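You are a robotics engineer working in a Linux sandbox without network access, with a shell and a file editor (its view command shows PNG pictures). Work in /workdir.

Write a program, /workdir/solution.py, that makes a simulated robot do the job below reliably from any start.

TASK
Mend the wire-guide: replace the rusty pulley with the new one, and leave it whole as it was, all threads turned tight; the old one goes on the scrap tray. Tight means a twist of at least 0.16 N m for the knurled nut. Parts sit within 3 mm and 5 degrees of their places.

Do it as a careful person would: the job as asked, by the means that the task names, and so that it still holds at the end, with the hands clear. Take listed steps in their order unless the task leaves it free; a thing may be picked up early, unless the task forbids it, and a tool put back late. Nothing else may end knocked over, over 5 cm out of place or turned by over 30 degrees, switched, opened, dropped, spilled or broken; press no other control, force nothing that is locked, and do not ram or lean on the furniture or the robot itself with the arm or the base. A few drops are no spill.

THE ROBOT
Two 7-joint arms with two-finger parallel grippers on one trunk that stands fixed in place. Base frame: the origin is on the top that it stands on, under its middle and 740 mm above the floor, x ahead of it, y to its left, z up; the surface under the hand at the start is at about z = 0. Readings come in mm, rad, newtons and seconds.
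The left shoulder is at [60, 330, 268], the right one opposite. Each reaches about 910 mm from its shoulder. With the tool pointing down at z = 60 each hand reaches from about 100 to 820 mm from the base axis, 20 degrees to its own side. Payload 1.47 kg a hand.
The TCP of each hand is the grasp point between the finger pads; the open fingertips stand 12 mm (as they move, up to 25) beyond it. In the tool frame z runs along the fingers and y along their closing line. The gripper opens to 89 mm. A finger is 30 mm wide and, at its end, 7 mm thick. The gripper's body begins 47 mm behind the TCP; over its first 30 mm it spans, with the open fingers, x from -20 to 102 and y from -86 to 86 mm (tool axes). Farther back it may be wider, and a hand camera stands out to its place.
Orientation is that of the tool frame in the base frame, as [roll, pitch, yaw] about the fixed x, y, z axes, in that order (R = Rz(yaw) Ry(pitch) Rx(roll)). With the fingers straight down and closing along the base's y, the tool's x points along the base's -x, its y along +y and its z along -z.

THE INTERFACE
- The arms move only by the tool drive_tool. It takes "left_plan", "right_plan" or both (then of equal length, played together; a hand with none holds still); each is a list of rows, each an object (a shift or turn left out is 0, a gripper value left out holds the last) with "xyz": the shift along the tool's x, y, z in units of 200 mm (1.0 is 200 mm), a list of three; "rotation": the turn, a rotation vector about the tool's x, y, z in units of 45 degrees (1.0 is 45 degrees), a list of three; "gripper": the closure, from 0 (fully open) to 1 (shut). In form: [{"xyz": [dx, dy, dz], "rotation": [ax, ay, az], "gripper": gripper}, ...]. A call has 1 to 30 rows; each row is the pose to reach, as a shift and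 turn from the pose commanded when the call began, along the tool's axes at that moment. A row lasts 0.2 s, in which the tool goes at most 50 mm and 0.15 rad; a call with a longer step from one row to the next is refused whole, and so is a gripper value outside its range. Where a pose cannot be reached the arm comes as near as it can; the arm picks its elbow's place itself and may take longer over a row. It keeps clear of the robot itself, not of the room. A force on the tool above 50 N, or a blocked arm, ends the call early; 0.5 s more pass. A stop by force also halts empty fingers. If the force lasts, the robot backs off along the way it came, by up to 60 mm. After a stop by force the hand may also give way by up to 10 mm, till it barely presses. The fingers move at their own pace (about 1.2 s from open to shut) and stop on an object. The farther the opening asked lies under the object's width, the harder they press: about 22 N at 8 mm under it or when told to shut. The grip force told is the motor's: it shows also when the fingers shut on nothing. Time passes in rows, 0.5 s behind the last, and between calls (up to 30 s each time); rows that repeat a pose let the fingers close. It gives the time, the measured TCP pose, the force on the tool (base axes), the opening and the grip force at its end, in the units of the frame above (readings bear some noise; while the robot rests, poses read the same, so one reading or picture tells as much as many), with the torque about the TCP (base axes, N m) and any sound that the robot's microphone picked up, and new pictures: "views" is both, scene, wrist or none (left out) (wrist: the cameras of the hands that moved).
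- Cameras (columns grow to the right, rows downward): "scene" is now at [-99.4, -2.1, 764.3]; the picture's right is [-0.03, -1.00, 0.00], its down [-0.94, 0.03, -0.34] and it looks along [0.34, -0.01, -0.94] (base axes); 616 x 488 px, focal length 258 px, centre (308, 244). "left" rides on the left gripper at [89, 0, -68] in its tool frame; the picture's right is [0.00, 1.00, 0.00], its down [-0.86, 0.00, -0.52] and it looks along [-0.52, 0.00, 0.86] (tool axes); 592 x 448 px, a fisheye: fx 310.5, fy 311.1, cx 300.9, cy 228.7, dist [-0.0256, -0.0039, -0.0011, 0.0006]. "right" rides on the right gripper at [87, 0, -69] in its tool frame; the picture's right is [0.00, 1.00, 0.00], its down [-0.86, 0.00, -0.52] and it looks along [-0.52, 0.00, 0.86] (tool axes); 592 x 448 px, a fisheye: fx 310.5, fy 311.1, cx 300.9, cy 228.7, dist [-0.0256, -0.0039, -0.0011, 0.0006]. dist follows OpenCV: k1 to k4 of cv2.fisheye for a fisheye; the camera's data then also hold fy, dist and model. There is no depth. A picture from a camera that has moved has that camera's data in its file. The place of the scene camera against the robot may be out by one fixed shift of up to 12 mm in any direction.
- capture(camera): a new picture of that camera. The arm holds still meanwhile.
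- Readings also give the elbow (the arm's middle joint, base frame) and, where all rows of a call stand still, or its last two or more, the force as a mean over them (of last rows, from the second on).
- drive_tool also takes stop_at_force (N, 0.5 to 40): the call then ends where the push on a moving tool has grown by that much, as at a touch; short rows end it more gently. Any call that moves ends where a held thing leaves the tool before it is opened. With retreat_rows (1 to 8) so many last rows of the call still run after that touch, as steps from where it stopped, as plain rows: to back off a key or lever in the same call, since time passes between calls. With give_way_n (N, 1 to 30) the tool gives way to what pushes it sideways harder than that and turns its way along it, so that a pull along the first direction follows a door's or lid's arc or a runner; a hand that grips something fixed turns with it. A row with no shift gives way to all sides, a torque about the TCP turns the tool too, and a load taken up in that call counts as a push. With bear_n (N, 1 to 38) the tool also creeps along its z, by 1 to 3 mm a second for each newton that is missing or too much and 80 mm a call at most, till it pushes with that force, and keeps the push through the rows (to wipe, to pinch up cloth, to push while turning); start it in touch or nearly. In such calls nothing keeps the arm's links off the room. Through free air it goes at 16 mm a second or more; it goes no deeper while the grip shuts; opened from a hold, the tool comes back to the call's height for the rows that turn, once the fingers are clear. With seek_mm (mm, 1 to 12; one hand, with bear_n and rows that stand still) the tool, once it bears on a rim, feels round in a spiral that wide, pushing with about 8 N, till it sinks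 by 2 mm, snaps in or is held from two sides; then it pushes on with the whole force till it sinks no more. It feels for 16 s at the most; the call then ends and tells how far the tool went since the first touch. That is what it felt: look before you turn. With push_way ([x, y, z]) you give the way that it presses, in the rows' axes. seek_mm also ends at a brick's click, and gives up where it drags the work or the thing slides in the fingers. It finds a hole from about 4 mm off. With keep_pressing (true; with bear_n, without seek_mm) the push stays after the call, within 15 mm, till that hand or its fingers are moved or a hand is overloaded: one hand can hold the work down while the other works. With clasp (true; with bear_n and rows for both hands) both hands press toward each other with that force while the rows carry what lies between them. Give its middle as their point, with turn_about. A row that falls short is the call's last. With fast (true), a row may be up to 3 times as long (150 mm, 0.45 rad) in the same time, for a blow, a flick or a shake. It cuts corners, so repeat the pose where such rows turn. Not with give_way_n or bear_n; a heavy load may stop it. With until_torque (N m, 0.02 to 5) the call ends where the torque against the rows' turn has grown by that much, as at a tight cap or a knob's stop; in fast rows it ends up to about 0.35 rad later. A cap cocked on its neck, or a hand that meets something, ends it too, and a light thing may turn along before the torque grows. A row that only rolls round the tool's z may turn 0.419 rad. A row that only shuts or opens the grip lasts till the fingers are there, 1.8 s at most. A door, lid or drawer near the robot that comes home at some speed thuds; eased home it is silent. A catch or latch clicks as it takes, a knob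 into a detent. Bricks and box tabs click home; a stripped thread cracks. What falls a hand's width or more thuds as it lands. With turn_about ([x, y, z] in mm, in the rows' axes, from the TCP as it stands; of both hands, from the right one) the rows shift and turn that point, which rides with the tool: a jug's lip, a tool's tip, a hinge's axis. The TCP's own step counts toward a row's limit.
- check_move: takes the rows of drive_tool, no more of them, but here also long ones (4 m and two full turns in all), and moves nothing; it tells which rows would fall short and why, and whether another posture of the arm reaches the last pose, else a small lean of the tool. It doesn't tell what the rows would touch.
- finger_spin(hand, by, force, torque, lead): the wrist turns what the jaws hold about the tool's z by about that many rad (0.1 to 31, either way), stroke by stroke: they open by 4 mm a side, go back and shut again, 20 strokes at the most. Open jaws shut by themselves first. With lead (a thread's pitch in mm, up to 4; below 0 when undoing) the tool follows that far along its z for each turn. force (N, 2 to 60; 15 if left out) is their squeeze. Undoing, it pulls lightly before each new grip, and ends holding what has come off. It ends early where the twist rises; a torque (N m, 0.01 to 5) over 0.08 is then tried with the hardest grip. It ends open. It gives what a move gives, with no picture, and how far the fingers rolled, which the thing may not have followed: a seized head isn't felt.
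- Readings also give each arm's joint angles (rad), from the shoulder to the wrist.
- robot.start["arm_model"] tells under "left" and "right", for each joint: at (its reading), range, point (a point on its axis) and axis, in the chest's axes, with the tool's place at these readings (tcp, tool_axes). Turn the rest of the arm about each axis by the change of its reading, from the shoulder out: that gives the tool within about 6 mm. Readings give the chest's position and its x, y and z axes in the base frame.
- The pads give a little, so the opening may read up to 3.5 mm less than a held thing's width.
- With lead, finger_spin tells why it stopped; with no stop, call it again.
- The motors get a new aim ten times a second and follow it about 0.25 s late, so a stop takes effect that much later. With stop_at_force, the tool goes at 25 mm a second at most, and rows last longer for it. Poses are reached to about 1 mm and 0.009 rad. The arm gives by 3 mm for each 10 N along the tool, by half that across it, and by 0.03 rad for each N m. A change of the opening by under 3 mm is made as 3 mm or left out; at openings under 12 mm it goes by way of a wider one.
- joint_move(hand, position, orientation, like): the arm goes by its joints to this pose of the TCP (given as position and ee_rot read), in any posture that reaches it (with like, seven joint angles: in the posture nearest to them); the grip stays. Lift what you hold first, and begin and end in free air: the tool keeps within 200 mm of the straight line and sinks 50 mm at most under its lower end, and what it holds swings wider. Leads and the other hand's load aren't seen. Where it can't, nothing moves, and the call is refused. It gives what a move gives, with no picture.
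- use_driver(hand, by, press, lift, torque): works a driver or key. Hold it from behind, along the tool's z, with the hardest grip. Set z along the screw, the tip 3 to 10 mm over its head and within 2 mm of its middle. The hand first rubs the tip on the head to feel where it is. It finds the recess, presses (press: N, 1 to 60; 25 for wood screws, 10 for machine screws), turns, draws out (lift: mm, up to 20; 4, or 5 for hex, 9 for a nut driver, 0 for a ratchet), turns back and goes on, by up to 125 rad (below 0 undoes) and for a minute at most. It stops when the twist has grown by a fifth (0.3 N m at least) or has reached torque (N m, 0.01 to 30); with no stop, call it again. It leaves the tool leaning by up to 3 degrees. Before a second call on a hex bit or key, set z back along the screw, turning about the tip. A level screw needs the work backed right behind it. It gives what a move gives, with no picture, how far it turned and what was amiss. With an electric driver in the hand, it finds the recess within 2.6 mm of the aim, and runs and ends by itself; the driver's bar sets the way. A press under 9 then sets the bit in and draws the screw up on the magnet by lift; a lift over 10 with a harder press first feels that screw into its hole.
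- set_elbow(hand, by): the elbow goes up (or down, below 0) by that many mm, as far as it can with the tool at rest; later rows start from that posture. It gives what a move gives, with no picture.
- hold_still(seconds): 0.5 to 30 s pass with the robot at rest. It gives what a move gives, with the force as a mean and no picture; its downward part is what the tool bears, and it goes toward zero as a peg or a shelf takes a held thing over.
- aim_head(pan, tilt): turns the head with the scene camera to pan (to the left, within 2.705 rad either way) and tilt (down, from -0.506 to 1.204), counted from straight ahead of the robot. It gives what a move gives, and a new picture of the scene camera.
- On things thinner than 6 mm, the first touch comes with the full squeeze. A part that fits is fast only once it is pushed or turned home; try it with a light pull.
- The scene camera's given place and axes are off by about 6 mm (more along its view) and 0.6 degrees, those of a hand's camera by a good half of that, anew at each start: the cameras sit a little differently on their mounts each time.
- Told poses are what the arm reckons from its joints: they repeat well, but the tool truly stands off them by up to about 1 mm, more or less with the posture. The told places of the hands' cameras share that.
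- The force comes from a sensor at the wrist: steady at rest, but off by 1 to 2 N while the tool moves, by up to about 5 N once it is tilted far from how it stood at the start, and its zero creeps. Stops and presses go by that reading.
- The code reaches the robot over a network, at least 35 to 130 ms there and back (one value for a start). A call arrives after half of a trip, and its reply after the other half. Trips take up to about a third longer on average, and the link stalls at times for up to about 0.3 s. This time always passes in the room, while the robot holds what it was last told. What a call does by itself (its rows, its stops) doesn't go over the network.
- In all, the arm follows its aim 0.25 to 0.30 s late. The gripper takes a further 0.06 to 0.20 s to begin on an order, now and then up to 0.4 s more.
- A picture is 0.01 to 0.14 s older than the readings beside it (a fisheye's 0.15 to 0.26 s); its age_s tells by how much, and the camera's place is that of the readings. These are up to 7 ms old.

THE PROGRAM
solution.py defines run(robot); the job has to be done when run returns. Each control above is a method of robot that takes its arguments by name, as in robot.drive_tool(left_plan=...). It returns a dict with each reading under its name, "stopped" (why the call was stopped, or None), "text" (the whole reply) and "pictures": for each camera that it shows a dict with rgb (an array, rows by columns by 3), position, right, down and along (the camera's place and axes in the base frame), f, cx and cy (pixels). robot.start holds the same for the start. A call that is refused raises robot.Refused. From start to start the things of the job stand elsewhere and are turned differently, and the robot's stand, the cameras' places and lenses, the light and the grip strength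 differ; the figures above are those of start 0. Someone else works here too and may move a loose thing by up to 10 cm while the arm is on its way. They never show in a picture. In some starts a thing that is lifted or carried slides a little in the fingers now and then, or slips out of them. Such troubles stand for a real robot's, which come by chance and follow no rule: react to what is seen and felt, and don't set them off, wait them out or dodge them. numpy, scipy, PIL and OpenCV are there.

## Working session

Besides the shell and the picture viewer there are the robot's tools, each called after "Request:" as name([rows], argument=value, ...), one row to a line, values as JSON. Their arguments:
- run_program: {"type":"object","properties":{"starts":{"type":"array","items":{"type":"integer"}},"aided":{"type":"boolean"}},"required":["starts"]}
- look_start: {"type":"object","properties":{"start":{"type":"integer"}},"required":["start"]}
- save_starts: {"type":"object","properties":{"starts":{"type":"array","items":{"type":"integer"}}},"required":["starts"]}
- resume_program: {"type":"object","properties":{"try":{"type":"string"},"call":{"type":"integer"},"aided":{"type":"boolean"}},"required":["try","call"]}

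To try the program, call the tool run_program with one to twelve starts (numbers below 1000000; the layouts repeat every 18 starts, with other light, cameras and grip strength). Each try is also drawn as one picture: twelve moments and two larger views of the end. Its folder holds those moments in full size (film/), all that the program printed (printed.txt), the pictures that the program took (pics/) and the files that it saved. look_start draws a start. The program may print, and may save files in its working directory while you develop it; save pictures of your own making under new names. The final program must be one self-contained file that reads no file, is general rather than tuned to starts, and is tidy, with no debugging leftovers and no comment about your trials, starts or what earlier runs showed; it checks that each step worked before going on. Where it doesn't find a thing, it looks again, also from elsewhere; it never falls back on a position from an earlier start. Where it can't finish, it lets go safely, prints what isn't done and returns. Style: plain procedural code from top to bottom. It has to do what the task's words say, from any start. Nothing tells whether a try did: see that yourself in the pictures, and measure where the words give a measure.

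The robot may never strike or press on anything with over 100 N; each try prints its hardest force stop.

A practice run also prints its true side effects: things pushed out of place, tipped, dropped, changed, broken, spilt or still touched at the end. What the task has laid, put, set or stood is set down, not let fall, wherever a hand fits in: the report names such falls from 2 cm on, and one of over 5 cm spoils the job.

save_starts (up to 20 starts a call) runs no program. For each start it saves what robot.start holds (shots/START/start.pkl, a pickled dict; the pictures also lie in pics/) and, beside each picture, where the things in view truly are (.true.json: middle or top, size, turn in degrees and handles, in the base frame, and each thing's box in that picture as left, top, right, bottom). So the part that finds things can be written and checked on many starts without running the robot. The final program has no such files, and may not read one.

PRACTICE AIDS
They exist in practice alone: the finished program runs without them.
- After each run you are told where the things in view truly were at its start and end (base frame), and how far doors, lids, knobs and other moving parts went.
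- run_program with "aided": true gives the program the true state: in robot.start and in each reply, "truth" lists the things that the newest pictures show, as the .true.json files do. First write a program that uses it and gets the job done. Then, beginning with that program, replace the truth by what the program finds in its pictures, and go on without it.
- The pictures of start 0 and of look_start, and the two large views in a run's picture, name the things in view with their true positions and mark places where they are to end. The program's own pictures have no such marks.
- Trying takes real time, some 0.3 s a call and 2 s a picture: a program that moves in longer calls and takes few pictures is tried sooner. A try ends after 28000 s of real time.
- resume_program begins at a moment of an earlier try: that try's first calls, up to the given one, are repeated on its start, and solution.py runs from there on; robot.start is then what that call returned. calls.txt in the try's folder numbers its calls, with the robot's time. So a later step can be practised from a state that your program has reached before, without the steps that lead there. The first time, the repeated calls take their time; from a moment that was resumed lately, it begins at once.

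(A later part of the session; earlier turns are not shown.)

```bash
cd /workdir; cat dev/p2_motion.py
```

```text
# ---------------------------------------------------------------- what is in the way

def gap(a, b):
    return np.linalg.norm(np.asarray(a)[..., :2] - np.asarray(b)[..., :2], axis=-1)


def box(pose, back, front, half_width):
    """The map cells in a rectangle that lies along the yaw of an (x, y, yaw)."""
    along, across = np.moveaxis(turned(MAP - pose[:2], -pose[2]), -1, 0)
    return (back < along) & (along < front) & (abs(across) < half_width)


def grown(layer, by):
    size = 2 * int(by / MAP_CELL) + 1
    kernel = cv2.getStructuringElement(cv2.MORPH_ELLIPSE, (size, size))
    return cv2.dilate(layer.astype(np.float32), kernel)


def map_values(layer, points):
    cells = np.round((np.asarray(points)[..., :2] - MAP[0, 0]) / MAP_CELL).astype(int)
    cells = np.clip(cells, 0, np.array(layer.shape[::-1]) - 1)
    return layer[cells[..., 1], cells[..., 0]]


def robot_heights():
    """The heights of the mast and of the arms' columns on the map."""
    mast, feet = gap(MAP, (0, 0)), np.minimum(gap(MAP, FOOT['left']), gap(MAP, FOOT['right']))
    return np.max([(mast < 55) * 65, box((0, 0, 0), -95, 52, 37) * 180, (mast < 40) * 900,
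                   (feet < 66) * 20, (feet < 56) * 340], 0)


def floor_heights():
    """The heights of the level surfaces on which a part can lie."""
    guide, half = state['guide'], TRAY['half_width']
    return np.max([box(guide, -26, 152, 50) * 8, box(guide, -48, 130, 37) * GUIDE_TOP,
                   box(state['tray'], -half, half, TRAY['half_length']) * TRAY['floor']], 0)


def room_heights(without=None):
    """The heights of the known things on the map, but for the part that is to be handled."""
    guide, tray, leaflet = state['guide'], state['tray'], state['leaflet']
    a, b = TRAY['half_width'], TRAY['half_length']
    walls = box(tray, -a - 2, a + 2, b + 2) & ~box(tray, 8 - a, a - 8, b - 8)
    knob, axle, pin, clamp = (box(guide, -61, -40, 12), box(guide, -10, 10, 10),
                              box(guide, 43, 61, 9), box(guide, 88, 120, 16))
    layers = [floor_heights(), walls * TRAY['rim'], knob * 55, axle * 97, pin * 86, clamp * 72]
    for part, place in state['at'].items():
        if part != without:
            half = PARTS[part]['width'] / 2 + 2
            shape = box(place, -40, 40, half) if part == 'bridge' else gap(MAP, place) < half
            layers.append(shape * (place[3] + PARTS[part]['height']))
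    if leaflet is not None:
        slope = np.clip(((MAP - leaflet[:2]) @ heading(leaflet[2]) + 20) / LEAFLET['run'], 0, 1)
        stand = box(leaflet, -15, LEAFLET['depth'] + 15, LEAFLET['half_width'] + 25)
        layers.append(stand * (10 + slope * LEAFLET['height']))
    return np.max(layers, 0)


def tool_axes(poses):
    yaw, lean = np.asarray(poses).T[3:]
    angles = np.stack([np.full_like(yaw, np.pi), -lean, yaw], -1)
    return Rotation.from_euler('xyz', angles).as_matrix()


def hand_shape(opening):
    """Points on the fingers, the gripper's body, the camera and the wrist, in tool axes."""
    tip = np.sqrt(55 ** 2 - (35.5 - (FULL_OPENING - opening) / 2) ** 2) - 30
    points = [(x, side * (opening / 2 + out), tip - back)
              for out, back in ((0, 0), (7, 0), (13, 23), (19, 46), (34, 61), (42, 75))
              for x in (-14, 0, 14) for side in (-1, 1)]
    points += [(x, y, -47) for x in np.linspace(-20, 102, 9) for y in (-30, -15, 0, 15, 30)]
    points += [(112, y, z) for y in (-30, 0, 30) for z in (-70, -100)]
    points += [(*(45 * heading(angle)), z) for angle in np.arange(12) * np.pi / 6
               for z in (-80, -140, -200, -260)]
    return np.array(points)


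def arm_posture(hand, poses):
    """For each pose: the arm's bearing, the place of its wrist, and that from the shoulder."""
    axes = tool_axes(poses)
    flange = poses[..., :3] - 247 * axes[..., 2]
    outward = at_height(flange[..., :2] - FOOT[hand], 0)
    bearing = np.arctan2(outward[..., 1], outward[..., 0])
    outward -= (outward * axes[..., 2]).sum(-1, keepdims=True) * axes[..., 2]
    wrist = flange - 76 * outward / np.linalg.norm(outward, axis=-1, keepdims=True)
    return bearing, wrist, np.linalg.norm(wrist - at_height(FOOT[hand], 268), axis=-1)


def in_reach(hand, poses):
    bearing, wrist, stretch = arm_posture(hand, poses)
    return ((abs(wrap(poses[:, 3] - bearing)) < 2.4) & (abs(bearing) < 2.7)
            & (stretch > 165) & (stretch < 630) & (gap(wrist, FOOT[hand]) > 130))


def clashes(hand, poses, shape, heights):
    """For each pose, how many points of the hand and the forearm's end lie under the heights."""
    points = poses[:, None, :3] + shape @ tool_axes(poses).transpose(0, 2, 1)
    joint = arm_posture(hand, poses)[1][:, None] + at_height(circle(50)[::40, :2], -55)
    points = np.concatenate([points, joint], 1)
    return (points[..., 2] < map_values(heights, points)).sum(1)


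def pose_costs(hand, poses, opening, without):
    """How awkward each pose is; infinite where the hand does not fit or the arm does not reach."""
    room, shape = room_heights(without), hand_shape(opening)
    solid = np.maximum(room, state['robot'])
    near = grown(np.maximum(solid, state['clutter']), 12)
    bearing, _, stretch = arm_posture(hand, poses)
    cost = (0.4 * wrap(poses[:, 3] - bearing) ** 2 + 8 * abs(poses[:, 4]) + 4 * (poses[:, 4] != 0)
            + np.maximum(210 - stretch, 0) / 25 + np.sqrt(clashes(hand, poses, shape, near))
            + np.maximum(200 - gap(poses, FOOT[OTHER[hand]]), 0) / 5)
    return np.where(in_reach(hand, poses) & (clashes(hand, poses, shape, solid) == 0), cost, np.inf)


def spaced(way, step=40., turn=0.13):
    """Poses along a way, from after its start to its end, at most a step and a turn apart."""
    changes = np.diff(way, axis=0)
    rows = np.r_[0, np.cumsum(np.maximum(np.linalg.norm(changes[:, :3], axis=1) / step,
                                         np.linalg.norm(changes[:, 3:], axis=1) / turn) + 1e-9)]
    marks = np.linspace(0, rows[-1], int(rows[-1]) + 2)[1:]
    return np.transpose([np.interp(marks, rows, column) for column in np.transpose(way)])


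def arc(hand, start, end, power):
    """A way round the arm's foot; the higher the power, the longer it keeps near the foot."""
    offsets = np.array([start[:2], end[:2]]) - FOOT[hand]
    radii = np.linalg.norm(offsets, axis=1)
    if radii[0] > radii[1]:
        return arc(hand, end, start, power)[::-1]
    outward = np.linspace(0, 1, 121) ** power
    bearings = np.linspace(*np.arctan2(offsets[:, 1], offsets[:, 0]), 121)
    way = np.linspace(start, end, 121)
    way[:, :2] = FOOT[hand] + (np.interp(outward, (0, 1), radii) * heading(bearings)).T
    way[:, 4] = np.interp(outward, (0, 1), (start[4], end[4]))
    return way


def unwound(hand, pose):
    """The pose with its yaw counted from the arm's bearing, as the wrist joint counts it."""
    bearing = arm_posture(hand, pose)[0]
    return np.r_[pose[:3], bearing + wrap(pose[3] - bearing), pose[4]]


def routes(hand, goal, opening):
    """Clear ways to a pose (up, across and down), the lowest first."""
    start, goal = aimed(hand), unwound(hand, goal)
    heights = grown(np.maximum(room_heights(), state['clutter']), 9) + 10
    heights = np.maximum(heights, state['robot'])
    shape = hand_shape(opening)
    if state['held']:
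        load = rectangle(38 if state['held'] == 'bridge' else 21, 21)[::12, :2]
        shape = np.vstack([shape, at_height(load, 30)])
    lowest = max(start[2], goal[2])
    for z in np.r_[lowest, np.arange(lowest + 15, HIGH + 15, 15)]:
        ends = [np.r_[pose[:2], z, pose[3:]] for pose in (start, goal)]
        for way in (np.linspace(*ends, 121), arc(hand, *ends, 1), arc(hand, *ends, 5)):
            if in_reach(hand, way[8:]).all() and not clashes(hand, way[2:], shape, heights).any():
                yield np.vstack([spaced([start, ends[0]]), spaced(way), spaced([ends[1], goal])])


# ---------------------------------------------------------------- moving

def reading(hand, name):
    return np.array(state['reply'][f'{hand}_{name}'])


def measured(hand):
    _, pitch, yaw = reading(hand, 'ee_rot')
    return unwound(hand, np.r_[reading(hand, 'position'), yaw, -pitch])


def aimed(hand):
    """The pose last commanded, from which the rows of the next call count."""
    position, axes = state['aim'][hand]
    _, pitch, yaw = Rotation.from_matrix(axes).as_euler('xyz')
    return unwound(hand, np.r_[position, yaw, -pitch])


def aim_as_measured(hand):
    axes = Rotation.from_euler('xyz', reading(hand, 'ee_rot')).as_matrix()
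    state['aim'][hand] = (reading(hand, 'position'), axes)


def rows_for(hand, poses):
    position, axes = state['aim'][hand]
    shifts = (poses[:, :3] - position) @ axes / 200
    turns = Rotation.from_matrix(axes.T @ tool_axes(poses)).as_rotvec() / (np.pi / 4)
    return [dict(xyz=shift, rotation=turn)
            for shift, turn in zip(shifts.round(7).tolist(), turns.round(7).tolist())]


def drive(robot, hand, poses, openings=None, **options):
    """Go through the poses; openings maps row numbers to jaw openings. Tells if it was stopped."""
    poses = np.array(poses)
    rows = rows_for(hand, poses)
    for number, opening in (openings or {}).items():
        rows[number]['gripper'] = float(np.clip(1 - opening / FULL_OPENING, 0, 1))
    state['reply'] = robot.drive_tool(**{f'{hand}_plan': rows}, **options)
    stopped = state['reply']['stopped']
    state['aim'][hand] = (poses[-1, :3], tool_axes(poses[-1]))
    touched = stopped and 'lies on the row' in stopped
    if touched:
        state['aim'][hand][0][2] = measured(hand)[2]
    give = 3 + 0.3 * np.linalg.norm(reading(hand, 'force'))
    if (stopped and not touched) or np.linalg.norm((measured(hand) - aimed(hand))[:3]) > give:
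        aim_as_measured(hand)
    check_grip(hand)
    return bool(stopped)


def check_grip(hand):
    part = state['held']
    if part and abs(reading(hand, 'gripper_width') - PARTS[part]['width']) > 4.5:
        on_the_axle = PARTS[part]['seat'] + THREAD_LENGTH * (part == 'nut')
        state['at'][part] = np.r_[held_place(hand)[:3], on_the_axle]
        state['held'] = None
        state['lost'].add(part)
        raise Trouble(f'the {part} slipped out of the fingers')


def set_jaws(robot, hand, opening):
    drive(robot, hand, [aimed(hand)], {0: opening})


def follow(robot, hand, poses, opening=None):
    """Go through poses in free air, setting the jaws in the first row if an opening is given."""
    for first in range(0, len(poses), 22):
        leg = poses[first:first + 22]
        stopped = drive(robot, hand, leg, opening and {0: opening})
        if stopped or np.linalg.norm((measured(hand) - leg[-1])[:3]) > 12:
            raise Trouble(f'the {hand} arm did not get where it was sent')


def feel_to(robot, hand, z, force, step=10.):
    """Go straight up or down to a height; tells whether a touch ended the move."""
    start = aimed(hand)
    step = max(step, abs(z - start[2]) / 29)
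    return drive(robot, hand, spaced([start, start + (z - start[2]) * UP], step),
                 stop_at_force=force)


def travel(robot, hand, goal, opening, then_down=0.):
    """Take a clear way to the goal, if the arm can also go on down from it. Tells if it went."""
    for poses, _ in zip(routes(hand, goal, opening), range(3)):
        trial = np.vstack([poses[::-(len(poses) // 28 + 1)][::-1], poses[-1] - then_down * UP])
        if 'short' not in robot.check_move(**{f'{hand}_plan': rows_for(hand, trial)})['text']:
            follow(robot, hand, poses, None if state['held'] else opening)
            return True
    return False


def lookout(hand, swing):
    """The high pose from which a hand overlooks the bench; swing counts towards the other arm."""
    bearing = SIDE[hand] * swing
    return np.r_[FOOT[hand] + 360 * heading(bearing), HIGH, bearing, 0.26]


def move_by_joints(robot, hand, pose, joints):
    state['reply'] = robot.joint_move(hand=hand, position=pose[:3].tolist(),
                                      orientation=[np.pi, -pose[4], pose[3]], like=joints)
    aim_as_measured(hand)


def swing_to(robot, hand, swing):
    """Go from one high pose to a lookout, with the elbow up and the wrist unwound."""
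    now = SIDE[hand] * arm_posture(hand, measured(hand))[0]
    for angle in np.linspace(now, swing, int(abs(swing - now) / 1.45) + 2)[1:]:
        move_by_joints(robot, hand, lookout(hand, angle), [angle, -0.6, 0., 2.19, 0., 1.29, 0.])


def park(robot, hand):
    """Turn a raised arm outwards with its upper arm upright, which leaves the other most room."""
    swing_to(robot, hand, -1.4)
    bearing = SIDE[hand] * -1.9
    move_by_joints(robot, hand, np.r_[FOOT[hand] + 370 * heading(bearing), 400, bearing, -0.45],
                   [-1.9, 0.07, 0., 1.44, 0., 2.08, 0.])


def rise(robot, hand):
    """Bring a hand up from the bench to a lookout."""
    now = SIDE[hand] * arm_posture(hand, measured(hand))[0]
    opening = float(reading(hand, 'gripper_width'))
    for swing in (np.clip(now, -1.4, 0.9), 0.):
        if travel(robot, hand, lookout(hand, swing), opening):
            return
    raise Trouble(f'the {hand} hand has no clear way up')


def withdraw(robot):
    """Park the arm that is over the bench; only one is there at a time."""
    if state['active']:
        rise(robot, state['active'])
        park(robot, state['active'])
        state['active'] = None


def hover(robot, choices, opening, height):
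    """Go that high over the cheapest (cost, hand, pose) that works out; gives hand and pose."""
    failed = {hand: [] for hand in SIDE}
    for cost, hand, pose in sorted(choices, key=lambda choice: choice[0]):
        if cost == np.inf or len(failed[hand]) > 11 or any(
                abs(wrap(other[3] - pose[3])) < 0.4 and other[4] == pose[4]
                for other in failed[hand]):
            continue
        if state['active'] != hand:
            withdraw(robot)
            state['active'] = hand
            swing_to(robot, hand, np.clip(SIDE[hand] * arm_posture(hand, pose)[0], -1.4, 0.9))
        if travel(robot, hand, pose + height * UP, opening, height):
            return hand, unwound(hand, pose)
        failed[hand].append(pose)
    return None, None


def look(robot, hand):
    robot.hold_still(seconds=0.5)
    view = make_view(robot.capture(camera=hand)['pictures'][hand])
    return remounted(view, state['mount'].get(hand, np.zeros(6)))
```

```bash
cd /workdir; cat dev/p3_job.py; cat dev/p9_debug.py
```

```text
# ---------------------------------------------------------------- looking for the things

def overlook(robot, swings):
    """Pictures of the whole bench, taken by each hand in turn from its lookouts."""
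    withdraw(robot)
    views = []
    for hand in SIDE:
        for swing in swings:
            swing_to(robot, hand, swing)
            views.append(look(robot, hand))
        park(robot, hand)
    return views


def find_on_bench(views, part):
    """Score and place of the best match of a part that has bare bench round it."""
    best = (0., None)
    for view in views:
        ahead = view['position'] - view['axes'][:, 2] * view['position'][2] / view['axes'][2, 2]
        score, pose = find_part(view, part, ahead, PARTS[part]['height'], 400)
        ring = at_height(circle(50)[None, :, :2] + pose[:2], 0)
        score *= min(1., 3 * sample(view, view['wood'], ring).mean())
        if score > best[0]:
            best = (score, np.r_[pose, 0])
    return best


def survey(robot):
    """Find the guide, the tray, the new pulley and the leaflet, and map the bare bench."""
    for hand in SIDE:
        aim_as_measured(hand)
        follow(robot, hand, spaced([aimed(hand), aimed(hand) + (HIGH - aimed(hand)[2]) * UP]))
    for hand in SIDE:
        swing_to(robot, hand, -1.4)
    views = []
    for swings in ((-1.4, -0.1, 0.95), (-0.75, 0.45), (-0.4, 0.7)):
        views += overlook(robot, swings)
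        score, leaflet = find_leaflet(views)
        state['leaflet'] = leaflet if score > 0.25 else None
        guide_score, guide = find_guide(views)
        tray_score, state['tray'] = find_tray(views, (250, 0), 650)
        pulley_score, pulley = find_on_bench(views, 'new pulley')
        if guide_score > 0.35 and tray_score > 0.45 and pulley_score > 0.45:
            break
    else:
        raise Trouble('the guide, the tray and the new pulley were not all found')
    state['guide'] = guide
    state['at'] = {part: np.r_[guide, PARTS[part]['seat']] for part in PARTS}
    state['at']['bridge'][:2] += HOLE_OFFSET * heading(guide[2])
    state['at']['new pulley'] = pulley

    wood, green = [np.max([sample(view, view[colour], at_height(MAP, 0)) for view in views], 0)
                   for colour in ('wood', 'green')]
    state['bare'] = cv2.medianBlur(wood, 3) > 0.5
    known = grown(np.maximum(room_heights(), state['robot']), 24) > 0
    state['clutter'] = 60. * ((cv2.medianBlur(wood + green, 5) < 0.5) & ~known)
    state['worker'] = min(SIDE, key=lambda hand: (not 270 < gap(FOOT[hand], guide) < 620,
                                                  gap(FOOT[hand], state['tray'])))


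def on_axle(part):
    place = state['at'][part]
    return (place[3] >= PARTS[part]['seat']
            and gap(place, state['guide']) < 15 + HOLE_OFFSET * (part == 'bridge'))


def sight(view, part, reach):
    """Score and place of the best match near a part's last place, on whatever it can lie on."""
    last, size, floors = state['at'][part], PARTS[part], floor_heights()
    best = (0., last)
    for foot in dict.fromkeys((last[3], 0., GUIDE_TOP, size['seat'])):
        score, pose = find_part(view, part, last, foot + size['height'], reach)
        floor = float(map_values(floors, pose))
        if foot == last[3] and part not in state['lost'] and score > SEEN and gap(pose, last) < 3:
            return score, np.r_[pose, foot]
        if 0 < abs(floor - foot) < 10:
            foot = floor
            score, pose = find_part(view, part, pose, foot + size['height'], 10)
        on_stack = foot >= size['seat'] and gap(pose, state['guide']) < 50
        if score > best[0] and (foot == floor or on_stack):
            best = (score, np.r_[pose, foot])
    return best


def note_sighting(part, score, place):
    """Take a match as the part's place if it is good enough; tells whether it was."""
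    if score > SEEN:
        last = state['at'][part]
        place[2] = last[2] + wrap(2 * (place[2] - last[2])) / 2
        state['at'][part] = place
        state['lost'].discard(part)
    else:
        state['lost'].add(part)
    return score > SEEN


def locate(robot, hand, part):
    """Update a part's place from where the hand is; tells whether the part was seen."""
    view = look(robot, hand)
    return (note_sighting(part, *sight(view, part, 20))
            or note_sighting(part, *sight(view, part, 130)))


def view_over(robot, hands, place, twist, height):
    """A picture from that high over a place, the hand turned about so far from its arm's line."""
    poses = grasp_poses('nut', place) + height * UP
    choices = []
    for hand in hands:
        off = abs(wrap(poses[:, 3] - arm_posture(hand, poses)[0]) - twist)
        costs = pose_costs(hand, poses, 60, None) + 5 * off + 8 * (hand != state['active'])
        choices += zip(costs, [hand] * len(poses), poses)
    hand, _ = hover(robot, choices, 60, 0)
    return hand and look(robot, hand)


def search(robot, part):
    """Find a part that has gone from its place: from above that, then over the whole bench."""
    last = np.r_[state['at'][part][:3], 0]
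    for twist in (0, -1.8, 1.8):
        view = view_over(robot, SIDE, last, twist, 170)
        if view and note_sighting(part, *sight(view, part, 200)):
            return
    if not note_sighting(part, *find_on_bench(overlook(robot, (-1.2, -0.1, 0.95)), part)):
        raise Trouble(f'the {part} is not to be seen')


def calibrate(robot, hand, part):
    """Find how a hand's camera sits on its mount, by viewing one part from several sides."""
    state['mount'].pop(hand, None)
    place = state['at'][part]
    top = place[3] + PARTS[part]['height']
    sightings, mount = [], np.zeros(6)

    def misses(guess):
        errors = [project(remounted(view, guess[:6]), np.r_[guess[6:], top]) - pixel
                  for view, pixel in sightings]
        return np.r_[np.ravel(errors) / 0.6, guess[:3] / 3.5, guess[3:6] / 0.006]

    for twist, height in ((0, 110), (-1.5, 50), (1.5, 50), (0, 50)):
        view = view_over(robot, [hand], place, twist, height)
        if not view:
            continue
        if len(sightings) == 3 and on_axle(part):
            feel_to(robot, hand, aimed(hand)[2] - 40, 6)
            view = look(robot, hand)
        score, seen = find_part(remounted(view, mount), part, place, top, 20)
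        if score > 0.3:
            sightings.append((view, project(remounted(view, mount), np.r_[seen[:2], top])))
            fit = least_squares(misses, np.r_[mount, place[:2]], x_scale='jac')
            mount, place[:2] = fit.x[:6], fit.x[6:]
    if len(sightings) < 3 or abs(fit.fun[:-6]).max() > 6:
        raise Trouble(f'the {hand} camera did not get views of the {part} that agree')
    state['mount'][hand] = mount


# ---------------------------------------------------------------- handling the parts

def grasp_poses(part, place, yaws=None, leans=(0, -0.15, -0.3, -0.45, -0.6, 0.2, 0.4)):
    """Hand poses that have the part, lying at that place, between the ends of the pads."""
    if yaws is None:
        yaws = place[2] + np.arange(0, 6.28, np.pi if part == 'bridge' else np.pi / 12)
    yaw, lean = [grid.ravel() for grid in np.meshgrid(yaws, np.array(leans, float))]
    z = place[3] + PARTS[part]['grip'] * np.cos(lean) + 14 * abs(np.sin(lean))
    return np.c_[place[:2] - (8 * np.sin(lean) * heading(yaw)).T, z, yaw, lean]


def note_grip(hand, place):
    """Remember how the held part, now at that place, sits in the jaws, which centre it."""
    pose = measured(hand)
    state['grip'] = dict(ahead=(place[:2] - pose[:2]) @ heading(pose[3]), below=pose[2] - place[3],
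                         turn=np.pi * (abs(wrap(place[2] - pose[3])) > np.pi / 2),
                         lean=round(aimed(hand)[4] / 0.05) * 0.05)


def held_place(hand):
    pose, grip = measured(hand), state['grip']
    return np.r_[pose[:2] + grip['ahead'] * heading(pose[3]), pose[3] + grip['turn'],
                 pose[2] - grip['below']]


def seen_in_hand(robot, hand):
    """How far towards the camera's side of the TCP the held part shows."""
    part, place = state['held'], held_place(hand)
    _, seen = find_part(look(robot, hand), part, place, place[3] + PARTS[part]['height'], 14)
    return (seen[:2] - measured(hand)[:2]) @ heading(measured(hand)[3])


def carrying_pose(place, yaw, lean):
    """The hand pose that brings the held part to a place."""
    grip = state['grip']
    return np.r_[place[:2] - grip['ahead'] * heading(yaw), place[3] + grip['below'], yaw, lean]


def grasp_choices(part, hands, wanted):
    """The (cost, hand, pose) of ways to take a part; shallow and reversed grips cost extra."""
    place = state['at'][part]
    poses = grasp_poses(part, place)
    reversal = 5 * (part == 'bridge' and 'bridge seat' in state) * (poses[:, 3] != place[2])
    choices = []
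    for hand in hands:
        for shallow in (0, 6):
            costs = pose_costs(hand, poses + shallow * UP, PARTS[part]['width'] + SLACK, part)
            costs += 5 * (hand != wanted) + reversal + shallow
            choices += zip(costs, [hand] * len(poses), poses + shallow * UP)
    return choices


def reach_for(robot, part, wanted):
    """Put open jaws round a part, those of the wanted hand if they fit; gives the hand."""
    hands = SIDE
    for _ in range(7):
        if part in state['lost']:
            search(robot, part)
        last = state['at'][part].copy()
        choices = grasp_choices(part, [wanted] if on_axle(part) else hands, wanted)
        hand, pose = hover(robot, choices, PARTS[part]['width'] + SLACK, 60)
        if not hand:
            state['lost'].add(part)
            raise Trouble(f'no hand can get at the {part}')
        seen = locate(robot, hand, part)
        change = (state['at'][part] - last) * [1, 1, part == 'bridge', 1]
        hands = [hand] if seen and np.linalg.norm(change) < 20 else SIDE
        if hands == [hand] and hand not in state['mount']:
            calibrate(robot, hand, part)
        elif seen and np.linalg.norm(change) < 4 and abs(change[2]) < 0.15:
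            goal = pose + [change[0], change[1], change[3], change[2], 0]
            follow(robot, hand, spaced([aimed(hand), goal + (PARTS[part]['height'] + 8) * UP]))
            if feel_to(robot, hand, goal[2], 6) and measured(hand)[2] > goal[2] + 4:
                raise Trouble(f'something is in the way of the fingers at the {part}')
            return hand
    raise Trouble(f'the {part} is not seen in one place twice')


def pick(robot, part, wanted):
    """Take a part from wherever it is and lift it clear; gives the hand that has it."""
    if state['held'] == part:
        return state['active']
    hand = reach_for(robot, part, wanted)
    fitted, size = on_axle(part), PARTS[part]
    if part == 'nut' and fitted:
        unscrew(robot, hand)
    else:
        set_jaws(robot, hand, size['width'] - 15)
    if abs(reading(hand, 'gripper_width') - size['width']) > 4:
        raise Trouble(f'the fingers missed the {part}')
    place = state['at'].pop(part)
    if part != 'bridge':
        place[2] = aimed(hand)[3]
    if part == 'bridge' and 'bridge seat' not in state:
        place[2] = aimed(hand)[3] + wrap(2 * (place[2] - aimed(hand)[3])) / 2
        state['guide'][2] += wrap(2 * (place[2] - state['guide'][2])) / 2
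        place[:2] = state['guide'][:2] + HOLE_OFFSET * heading(state['guide'][2])
        state['bridge seat'] = place
    note_grip(hand, place)
    state['held'] = part
    state['grip']['seen'] = seen_in_hand(robot, hand)
    lift = AXLE_TOP + 6 - place[3] if fitted else 12
    if feel_to(robot, hand, aimed(hand)[2] + lift, 20):
        raise Trouble(f'the {part} is caught')
    return hand


def release(robot, hand, foot):
    """Open the jaws round the part, which now stands at that height, and go up."""
    part, state['held'] = state['held'], None
    state['at'][part] = np.r_[held_place(hand)[:3], foot]
    pose = aimed(hand)
    follow(robot, hand, [pose, *spaced([pose, pose + 55 * UP], 20)], PARTS[part]['width'] + SLACK)


def set_down(robot, hand, goal, foot):
    """Lower the held part till it touches, and let go if that is at the right height."""
    follow(robot, hand, spaced([aimed(hand), goal + 32 * UP]))
    if not feel_to(robot, hand, goal[2] + 5, 4):
        feel_to(robot, hand, goal[2] - 8, 3, 1.5)
    if -6 < measured(hand)[2] - goal[2] < 6:
        release(robot, hand, foot)
        return True
    feel_to(robot, hand, goal[2] + 45, 20)
    return False


def free_spots(hands):
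    """Places on the bare bench within easy reach of these hands, the handiest first."""
    free = state['bare'] & (np.maximum(room_heights(), state['robot']) == 0)
    room = cv2.distanceTransform(free.astype(np.uint8), cv2.DIST_L2, 5) * MAP_CELL
    cost = gap(MAP, state['guide']) - 4 * np.minimum(room, 65) - 2 * np.minimum(MAP[..., 0], 170)
    if 'new pulley' in state['at'] and not on_axle('new pulley'):
        cost -= 2 * np.minimum(gap(MAP, state['at']['new pulley']), 140)
    cost[room < 42] = np.inf
    for hand in hands:
        cost[abs(gap(MAP, FOOT[hand]) - 455) > 185] = np.inf
    spots = []
    while len(spots) < 8 and cost.min() < np.inf:
        spots.append(MAP[np.unravel_index(cost.argmin(), cost.shape)])
        cost[gap(MAP, spots[-1]) < 40] = np.inf
    return spots


def lay_aside(robot, hand, taker):
    """Put the held part on the bench where the taker's hand can get it from straight above."""
    part = state['held']
    opening = PARTS[part]['width'] + SLACK
    yaws = np.arange(24) * np.pi / 12
    for spot in free_spots({hand, taker}):
        place = np.r_[spot, 0, 0]
        poses = np.array([carrying_pose(place, yaw, state['grip']['lean']) for yaw in yaws])
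        later = pose_costs(taker, grasp_poses(part, place, yaws + state['grip']['turn'], [0]),
                           opening, None)
        costs = pose_costs(hand, poses, opening, None) + (later if part == 'bridge' else later.min())
        _, goal = hover(robot, zip(costs, [hand] * len(costs), poses), opening, 45)
        if goal is not None:
            if set_down(robot, hand, goal, 0):
                locate(robot, hand, part)
                return
            state['bare'] &= gap(MAP, spot) > 30
    raise Trouble(f'there is no free place for the {part}')


def sits_well(robot, hand):
    """Allow for a small slide of the held part; tells whether it is still about as it was taken."""
    grip = state['grip']
    slide = seen_in_hand(robot, hand) - grip['seen']
    if 0.6 < abs(slide) < 3:
        grip['ahead'] += slide
        grip['seen'] += slide
    return abs(slide) < 3


def bring_to_axle(robot, part):
    """Leave the working hand upright over the axle, with the part sitting well in it."""
    worker, opening = state['worker'], PARTS[part]['width'] + SLACK
    seat = state['bridge seat'] if part == 'bridge' else np.r_[state['guide'], PARTS[part]['seat']]
    for _ in range(5):
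        hand = pick(robot, part, worker)
        grip = state['grip']
        square = grip['lean'] == 0 and grip['turn'] == 0
        if hand == worker and square and grip['below'] < PARTS[part]['grip'] + 4:
            yaw = stroke_ends(hand)[1] if part == 'nut' else state['bridge seat'][2]
            goal = carrying_pose(seat, yaw, 0)
            if not hover(robot, [(0, hand, goal)], opening, AXLE_TOP + 20 - seat[3])[0]:
                raise Trouble(f'there is no clear way to the axle for the {part}')
            if sits_well(robot, hand):
                return hand, unwound(hand, carrying_pose(seat, yaw, 0))
        lay_aside(robot, hand, worker)
    raise Trouble(f'the {part} does not sit well in the fingers')


def slide_on(robot, hand, goal, short):
    """Lower the held part over the axle, feeling for its hole, till it is that near its seat."""
    part = state['held']
    tip = goal[2] + AXLE_TOP - PARTS[part]['seat']
    above = np.r_[goal[:2], tip + 4, goal[3:]]
    follow(robot, hand, spaced([aimed(hand), above], 8))
    if feel_to(robot, hand, tip - 5, 4, 1.5) and measured(hand)[2] > tip - 2.5:
        drive(robot, hand, [aimed(hand)] * 3, bear_n=8, seek_mm=4)
        if measured(hand)[2] > tip - 2.5:
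            raise Trouble(f'the hole of the {part} does not find the axle')
    for force in (5, 8, 11, 14, 14):
        ease = np.clip(0.15 * reading(hand, 'force')[:2], -1, 1)
        drive(robot, hand, [aimed(hand) + np.r_[ease, 0, 0, 0]])
        if not feel_to(robot, hand, goal[2] - 8, force, 2.):
            break
        if measured(hand)[2] < goal[2] + short:
            return
    raise Trouble(f'the {part} does not go down on its seat')


# ---------------------------------------------------------------- turning the nut

def stroke_ends(hand):
    """The lower and the higher yaw of the widest clear stroke, of half a turn at most."""
    place = np.r_[state['guide'], PARTS['nut']['seat']]
    bearing = arm_posture(hand, grasp_poses('nut', place, [0], [0])[0])[0]
    yaws = bearing + np.arange(-8, 9) * 0.2617
    costs = pose_costs(hand, grasp_poses('nut', place, yaws, [0]), 44, 'nut')
    for span in (12, 10, 8, 6, 4):
        totals = [costs[first:first + span + 1].sum() for first in range(len(yaws) - span)]
        if min(totals) < np.inf:
            return yaws[np.argmin(totals)], yaws[np.argmin(totals) + span]
    raise Trouble('there is no room to turn the nut')


def nut_pose(yaw):
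    return grasp_poses('nut', state['at']['nut'], [yaw], [0])[0]


def regrip(robot, hand, yaw):
    """Open the jaws a little, roll round the nut to that yaw and shut them again."""
    width, start = PARTS['nut']['width'], nut_pose(aimed(hand)[3])
    poses = [start, start, *spaced([start, nut_pose(yaw)], turn=0.4), nut_pose(yaw)]
    if drive(robot, hand, poses, {1: width + 9, -1: width - 15}):
        raise Trouble('the hand was stopped on its way round the nut')
    if abs(reading(hand, 'gripper_width') - width) > 4:
        raise Trouble('the fingers missed the nut')


def turn_nut(robot, hand, yaw, step, **options):
    """Roll the nut to that yaw, following its thread; tells whether the move was stopped."""
    start, place, seat = aimed(hand), state['at']['nut'], PARTS['nut']['seat']
    end = start + (yaw - start[3]) * np.array([0, 0, PITCH / (2 * np.pi), 1, 0])
    stopped = drive(robot, hand, spaced([start, end], turn=step), **options)
    place[3] += (aimed(hand)[3] - start[3]) * PITCH / (2 * np.pi)
    place[3] = np.clip(place[3], seat, seat + THREAD_LENGTH)
    return stopped


def nut_is_free(robot, hand):
    """Pull lightly at the gripped nut: on its thread, the arm gives instead of rising."""
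    before = measured(hand)[2]
    drive(robot, hand, [aimed(hand) + 3.5 * UP] * 2)
    return measured(hand)[2] > before + 2


def unscrew(robot, hand):
    """Turn the nut, stroke by stroke, till it is free; ends holding it."""
    low, high = stroke_ends(hand)
    for _ in range(int(1.6 * THREAD_LENGTH / PITCH * 2 * np.pi / (high - low))):
        regrip(robot, hand, low)
        turn_nut(robot, hand, high, 0.4)
        risen = state['at']['nut'][3] - PARTS['nut']['seat']
        if risen > THREAD_LENGTH - 0.1 and nut_is_free(robot, hand):
            return
    raise Trouble('the nut does not come off')


def run_down(robot, hand):
    """Turn the nut down its thread till it meets the bridge, slowly over the last turn."""
    low, high = stroke_ends(hand)
    for _ in range(int(1.6 * THREAD_LENGTH / PITCH * 2 * np.pi / (high - low))):
        to_go = state['at']['nut'][3] - PARTS['nut']['seat']
        if turn_nut(robot, hand, low, 0.4 if to_go > 1.2 * PITCH else 0.11, until_torque=0.09):
            return
        regrip(robot, hand, high)
    raise Trouble('the nut does not come down on the bridge')


def tighten(robot, hand, no_torque):
    """Turn on in small steps till the wrist feels a good margin over the twist that is asked."""
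    low, high = stroke_ends(hand)
    most = 0.
    for _ in range(30):
        drive(robot, hand, [aimed(hand)] * 3)
        most = max(most, reading(hand, 'moment')[2] - no_torque)
        if most > 1.5 * TIGHT:
            break
        if aimed(hand)[3] < low:
            regrip(robot, hand, high)
        turn_nut(robot, hand, aimed(hand)[3] - 0.04, 0.1)
    if most < 1.15 * TIGHT:
        raise Trouble(f'the nut took only {most:.2f} N m')
    return most


# ---------------------------------------------------------------- the steps of the job

def measure_axle(robot):
    hand, before = state['worker'], state['guide'][:2].copy()
    calibrate(robot, hand, 'nut')
    for place in (state['guide'], state['at']['bridge'], state['at']['rusty pulley']):
        place[:2] += state['at']['nut'][:2] - before


def take_off(robot, part):
    lay_aside(robot, pick(robot, part, state['worker']), state['worker'])


def tray_choices(hand, pose_at):
    """The (cost, hand, pose) of ways to hold the rusty pulley over the middle of the tray."""
    place = np.r_[state['tray'], TRAY['floor']]
    poses = np.array([pose_at(place, yaw, lean) for yaw in place[2] + np.arange(24) * np.pi / 12
                      for lean in (0, -0.15, -0.3, -0.45, 0.2)])
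    return list(zip(pose_costs(hand, poses, 54, None), [hand] * len(poses), poses))


def scrap_rusty_pulley(robot):
    part = 'rusty pulley'

    def pose_at(place, yaw, lean):
        return carrying_pose(place, yaw, lean) + np.r_[
            -19 * np.sin(lean - state['grip']['lean']) * heading(yaw), 18 * abs(lean - state['grip']['lean']), 0, 0]

    hand = pick(robot, part, state['worker'])
    for _ in range(6):
        _, goal = hover(robot, tray_choices(hand, pose_at), 54, 110)
        if goal is None:
            lay_aside(robot, hand, OTHER[hand])
            hand = pick(robot, part, OTHER[hand])
            continue
        last = state['tray']
        score, tray = find_tray([look(robot, hand)], last, 130)
        if score < 0.4:
            raise Trouble('the tray is not to be seen')
        state['tray'] = tray
        if gap(tray, last) < 12 and set_down(robot, hand, goal + np.r_[(tray - last)[:2], 0, 0, 0], TRAY['floor']):
            if locate(robot, hand, part) and gap(state['at'][part], tray) < 40:
                return
            break
    raise Trouble('the rusty pulley is not on the tray')


def put_on(robot, part):
    hand, goal = bring_to_axle(robot, part)
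    slide_on(robot, hand, goal, 1.5)
    release(robot, hand, PARTS[part]['seat'])
    check_seated(robot, hand, part)


def screw_on_nut(robot):
    hand, goal = bring_to_axle(robot, 'nut')
    no_torque = reading(hand, 'moment')[2]
    slide_on(robot, hand, goal, THREAD_LENGTH + 1.5)
    state['at']['nut'] = np.r_[state['guide'], PARTS['nut']['seat'] + THREAD_LENGTH]
    state['held'] = None
    drive(robot, hand, [np.r_[goal[:2], aimed(hand)[2] - 0.5, goal[3:]]])
    run_down(robot, hand)
    state['twist'] = tighten(robot, hand, no_torque)
    state['held'] = 'nut'
    release(robot, hand, PARTS['nut']['seat'])
    check_seated(robot, hand, 'nut')


def check_seated(robot, hand, part):
    """Seen at a slant, a part shows at its place only if it is also down on its seat."""
    seat = state['bridge seat'] if part == 'bridge' else state['guide']
    if not (locate(robot, hand, part) and on_axle(part) and gap(state['at'][part], seat) < 2):
        raise Trouble(f'the {part} is not on its seat')


def let_go(robot):
    """After trouble: put down what is held, open the jaws and back off upwards."""
    hand = state['active']
    if not hand:
        return
    try:
        if state['held']:
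            if feel_to(robot, hand, aimed(hand)[2] + 45, 25):
                release(robot, hand, held_place(hand)[3])
            else:
                lay_aside(robot, hand, state['worker'])
        elif aimed(hand)[2] < 150:
            set_jaws(robot, hand, reading(hand, 'gripper_width') + 10)
            feel_to(robot, hand, aimed(hand)[2] + 45, 25)
    except (Trouble, robot.Refused) as trouble:
        print(f'While letting go: {trouble}')


def run(robot):
    state.clear()
    state.update(reply=robot.start, aim={}, mount={}, at={}, held=None, active=None, leaflet=None,
                 lost=set(), robot=robot_heights())
    steps = [('find the things', survey),
             ('measure the axle', measure_axle),
             ('take the nut off', take_off, 'nut'),
             ('take the bridge off', take_off, 'bridge'),
             ('put the rusty pulley on the tray', scrap_rusty_pulley),
             ('put the new pulley on', put_on, 'new pulley'),
             ('put the bridge back', put_on, 'bridge'),
             ('screw the nut on tight', screw_on_nut)]
    failures = 0
    while steps and failures < 5:
        name, step, *arguments = steps[0]
        try:
            step(robot, *arguments)
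            steps, failures = steps[1:], 0
        except (Trouble, robot.Refused) as trouble:
            print(f'Could not {name}: {trouble}')
            failures += 1
            let_go(robot)
    try:
        if state['active']:
            rise(robot, state['active'])
    except (Trouble, robot.Refused) as trouble:
        print(f'Could not raise the hand: {trouble}')
    if steps:
        print('Not done: ' + '; '.join(step[0] for step in steps))
    else:
        print(f'The wire-guide is mended; the nut was turned to {state["twist"]:.2f} N m.')


# ======== development logging (not part of the final program)
import time as _time, traceback as _tb, pickle as _pk
np.set_printoptions(precision=2, suppress=True, linewidth=250)
_log = []
def _w(*a):
    with open('log.txt', 'a') as f: f.write(' '.join(str(x) for x in a) + '\n')
class _R:
    def __init__(s, r): s.r = r; s.start = r.start; s.Refused = r.Refused; s.n = 0; s.t = 0; s.elbow = 999; s.fmax = 0
    def __getattr__(s, name):
        def call(**kw):
            try: r = getattr(s.r, name)(**kw)
            except s.Refused as e:
                _w('  REFUSED', name, str(e)[:300]); raise
            s.n += 1
            hand = kw.get('hand') or kw.get('camera') or ('left' if 'left_plan' in kw else 'right' if 'right_plan' in kw else None)
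            if name == 'check_move':
                if 'short' in r['text']: _w(f'  #{s.n} check', hand, r['text'].split('(', 1)[-1][:70])
            elif name == 'capture':
                _w(f'  #{s.n} capture', hand, *[f"{k}{[int(c) for c in t['centre']]}{int(t['yaw'])}/{t['tilt']}".replace(' ', '') for t in r.get('truth', []) for k in ('new', 'rusty', 'bridge', 'nut', 'tray') if k in t['name']])
            elif hand:
                s.t = r['t']; s.elbow = min(s.elbow, r[hand + '_elbow'][2]); s.fmax = max(s.fmax, np.linalg.norm(r[hand + '_force']))
                opts = {k: v for k, v in kw.items() if k not in ('hand', 'position', 'orientation', 'like') and 'plan' not in k}
                ex = [f'{k}={str(v)[:150]}' for k, v in r.items() if not k.startswith(('left', 'right', 'chest', 'head', 'stopped')) and k not in ('t', 'text', 'stopped', 'pictures', 'truth')]
                _w(f'  #{s.n} {r["t"]}', name[:5], hand[0], len(kw.get(hand + '_plan', [])), ' '.join(f'{k[:4]}{v}' for k, v in opts.items()), r[hand + '_position'], r[hand + '_ee_rot'][1:], 'F', r[hand + '_force'], 'M', r[hand + '_moment'][2], 'w', r[hand + '_gripper_width'], r[hand + '_finger_force'], 'J', np.round(r[hand + '_joint angles'], 1)[::2], (r['stopped'] or '').split('): ')[-1].replace('the force on the tool changed by as much as was asked', 'TOUCH').replace('the commanded pose', 'cmd')[:130].split(' on the row')[0], *ex)
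            return r
        return call
def _trace(name, show_result=False):
    f = globals()[name]
    def g(*a, **k):
        args = [x for x in a if isinstance(x, (str, float, int)) or (isinstance(x, np.ndarray) and x.size < 7)]
        if not show_result: _w(name, *args)
        try: r = f(*a, **k)
        except Trouble as e:
            _w('TROUBLE in', name, e); raise
        if show_result: _w('   ', name, *args, '->', *(('%.2f' % r[0], r[1]) if isinstance(r, tuple) else (r,)))
        if name == 'calibrate': _w('    mount', state['mount'][a[1]] * [1, 1, 1, 57, 57, 57], state['at'][a[2]])
        if name == 'survey':
            _w('    survey', state['worker'], state['guide'], state['tray'], state['leaflet'], state['at']['new pulley'])
            im = np.dstack([np.clip(np.maximum(room_heights(), state['robot']) * 2 + 60 * (room_heights() > 0), 0, 255), state['bare'] * 120, state['clutter'] * 3]).astype(np.uint8)
            cv2.imwrite('map.png', im.transpose(1, 0, 2)[::-1, ::-1]); _pk.dump({k: v for k, v in state.items() if k != 'reply'}, open('state.pkl', 'wb'))
        return r
    globals()[name] = g
for _n in 'survey measure_axle search take_off scrap_rusty_pulley put_on screw_on_nut calibrate pick lay_aside slide_on unscrew run_down let_go locate'.split(): _trace(_n)
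for _n in 'sight seen_in_hand find_on_bench find_tray find_leaflet find_guide tighten'.split(): _trace(_n, True)
_fp = find_part
def find_part(view, part, centre, top, reach):
    import sys
    r = _fp(view, part, centre, top, reach)
    if sys._getframe(1).f_code.co_name in ('calibrate', 'seen_in_hand', 'sight'): _w('      fp', part, '%.1f' % top, reach, '%.2f' % r[0], r[1])
    return r
_run = run
def run(robot):
    r = _R(robot); t0 = _time.process_time()
    try: _run(r)
    except Exception:
        _w(_tb.format_exc()); print(_tb.format_exc()[-600:])
    print(f'calls {r.n} t {r.t} cpu {_time.process_time() - t0:.0f} elbow {r.elbow} fmax {r.fmax:.0f}')
```

```bash
cd /workdir; ls runs/015_start3 runs/015_start3/film | head -40; cat dev/mont.py; cat dev/pic.sh; cat dev/ed.py; cat dev/vis.py; grep -n "capture" runs/015_start3/log.txt | tail -8 | cut -c1-200
```

```text
runs/015_start3:
calls.txt
film
film.png
log.txt
map.png
pics
printed.txt
solution.py
state.pkl

runs/015_start3/film:
00_0s.png
01_17s.png
02_28s.png
03_54s.png
04_72s.png
05_85s.png
06_105s.png
07_118s.png
08_143s.png
09_170s.png
10_190s.png
11_213s.png
import sys
from PIL import Image
out, cols, sc = sys.argv[1], int(sys.argv[2]), float(sys.argv[3])
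ims=[]
for a in sys.argv[4:]:
    if '@' in a:
        f,b=a.split('@'); im=Image.open(f).convert('RGB').crop(tuple(map(int,b.split(','))))
    else: im=Image.open(a).convert('RGB')
    ims.append(im.resize((int(im.width*sc),int(im.height*sc)),Image.BICUBIC))
w=max(i.width for i in ims); h=max(i.height for i in ims)
M=Image.new('RGB',(w*cols,h*((len(ims)+cols-1)//cols)))
for k,i in enumerate(ims): M.paste(i,(w*(k%cols),h*(k//cols)))
M.save(out)
#!/bin/bash
# pic.sh rundir callnumber -> path of the picture taken at that logged call
k=$(grep ' capture ' runs/$1/log.txt | grep -n "#$2 " | cut -d: -f1)
ls runs/$1/pics/*.png | sort -V | sed -n "$((k+3))p"
import re
def sub(f, old, new):
    p=f'/workdir/dev/{f}.py'; s=open(p).read(); assert s.count(old)==1, (f, s.count(old), old); open(p,'w').write(s.replace(old,new))
def fn(f, name, new):
    """Replace a whole top-level function."""
    p=f'/workdir/dev/{f}.py'; s=open(p).read()
    m=re.search(rf'^def {name}\(.*?(?=\n\n\n|\n*\Z)', s, flags=re.S|re.M); assert m, name
    open(p,'w').write(s[:m.start()]+new.strip('\n')+s[m.end():] if new.strip() else s[:m.start()]+s[m.end()+3:])
import numpy as np, cv2, json, glob
from PIL import Image
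def load(f):
    d = json.load(open(f[:-4] + '.json'))
    d = {k: (np.array(v) if isinstance(v, list) else v) for k, v in d.items()}
    d['rgb'] = np.array(Image.open(f).convert('RGB')); return d
def project(pic, pts):
    c = (np.asarray(pts, float) - pic['position']) @ np.array([pic['right'], pic['down'], pic['along']]).T
    r = np.maximum(np.hypot(c[..., 0], c[..., 1]), 1e-9)
    t = np.arctan2(r, c[..., 2])
    if 'dist' in pic:
        k = pic['dist']; t2 = t * t
        s = t * (1 + t2 * (k[0] + t2 * (k[1] + t2 * (k[2] + t2 * k[3])))) / r
    else:
        s = np.tan(np.minimum(t, 1.5)) / r
    return np.stack([pic['cx'] + pic['f'] * s * c[..., 0], pic['cy'] + pic.get('fy', pic['f']) * s * c[..., 1]], -1)
def rect(pic, x0, x1, y0, y1, z, ppm):
    X, Y = np.meshgrid(np.arange(x0, x1, 1 / ppm), np.arange(y0, y1, 1 / ppm))
    uv = project(pic, np.stack([X, Y, np.full_like(X, z)], -1)).astype(np.float32)
    return cv2.remap(pic['rgb'], uv[..., 0], uv[..., 1], cv2.INTER_CUBIC)
def grid(im, x0, y0, ppm, step):
    im = im.copy()
    for x in np.arange(np.ceil(x0 / step) * step, x0 + im.shape[1] / ppm, step):
        for y in np.arange(np.ceil(y0 / step) * step, y0 + im.shape[0] / ppm, step):
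            cv2.circle(im, (int(round((x - x0) * ppm)), int(round((y - y0) * ppm))), 1, (0, 255, 0), -1)
    return im
def truth(s):
    T = {}
    for t in json.load(open(f'/workdir/shots/{s % 18}/pics/000_scene.true.json'))['things']: T.setdefault(t['name'], t)
    return T
45:  #48 capture right new[59,136,7]-135/0 bridge[170,144,77]-90/0 nut[170,170,92]-90/0 rusty[170,170,65]-90/0 tray[301,-88,14]-49/0
47:  #51 capture right new[59,136,7]-135/0 bridge[170,144,77]-90/0 nut[170,170,92]-90/0 rusty[170,170,65]-90/0 tray[301,-88,14]-49/0
54:  #55 capture right new[59,136,7]-135/0 bridge[170,144,77]-90/0 nut[170,170,92]-90/0 rusty[170,170,65]-90/0 tray[301,-88,14]-49/0
87:  #86 capture right new[59,136,7]-135/0 bridge[170,144,77]-90/0 nut[170,170,102]78/0 rusty[170,170,65]-90/0 tray[301,-88,14]-49/0
122:  #115 capture right new[59,136,7]-135/0 bridge[170,144,77]-90/0 nut[162,345,14]175/90 rusty[170,170,65]-90/0 tray[301,-88,14]-49/0
175:  #158 capture right new[59,136,7]-135/0 bridge[170,144,77]-90/0 nut[162,345,14]175/90 rusty[170,170,65]-90/0 tray[301,-88,14]-49/0
228:  #201 capture right new[59,136,7]-135/0 bridge[170,144,77]-90/0 nut[162,345,14]175/90 rusty[170,170,65]-90/0 tray[301,-88,14]-49/0
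281:  #244 capture right new[59,136,7]-135/0 bridge[170,144,77]-90/0 nut[162,345,14]175/90 rusty[170,170,65]-90/0 tray[301,-88,14]-49/0
```

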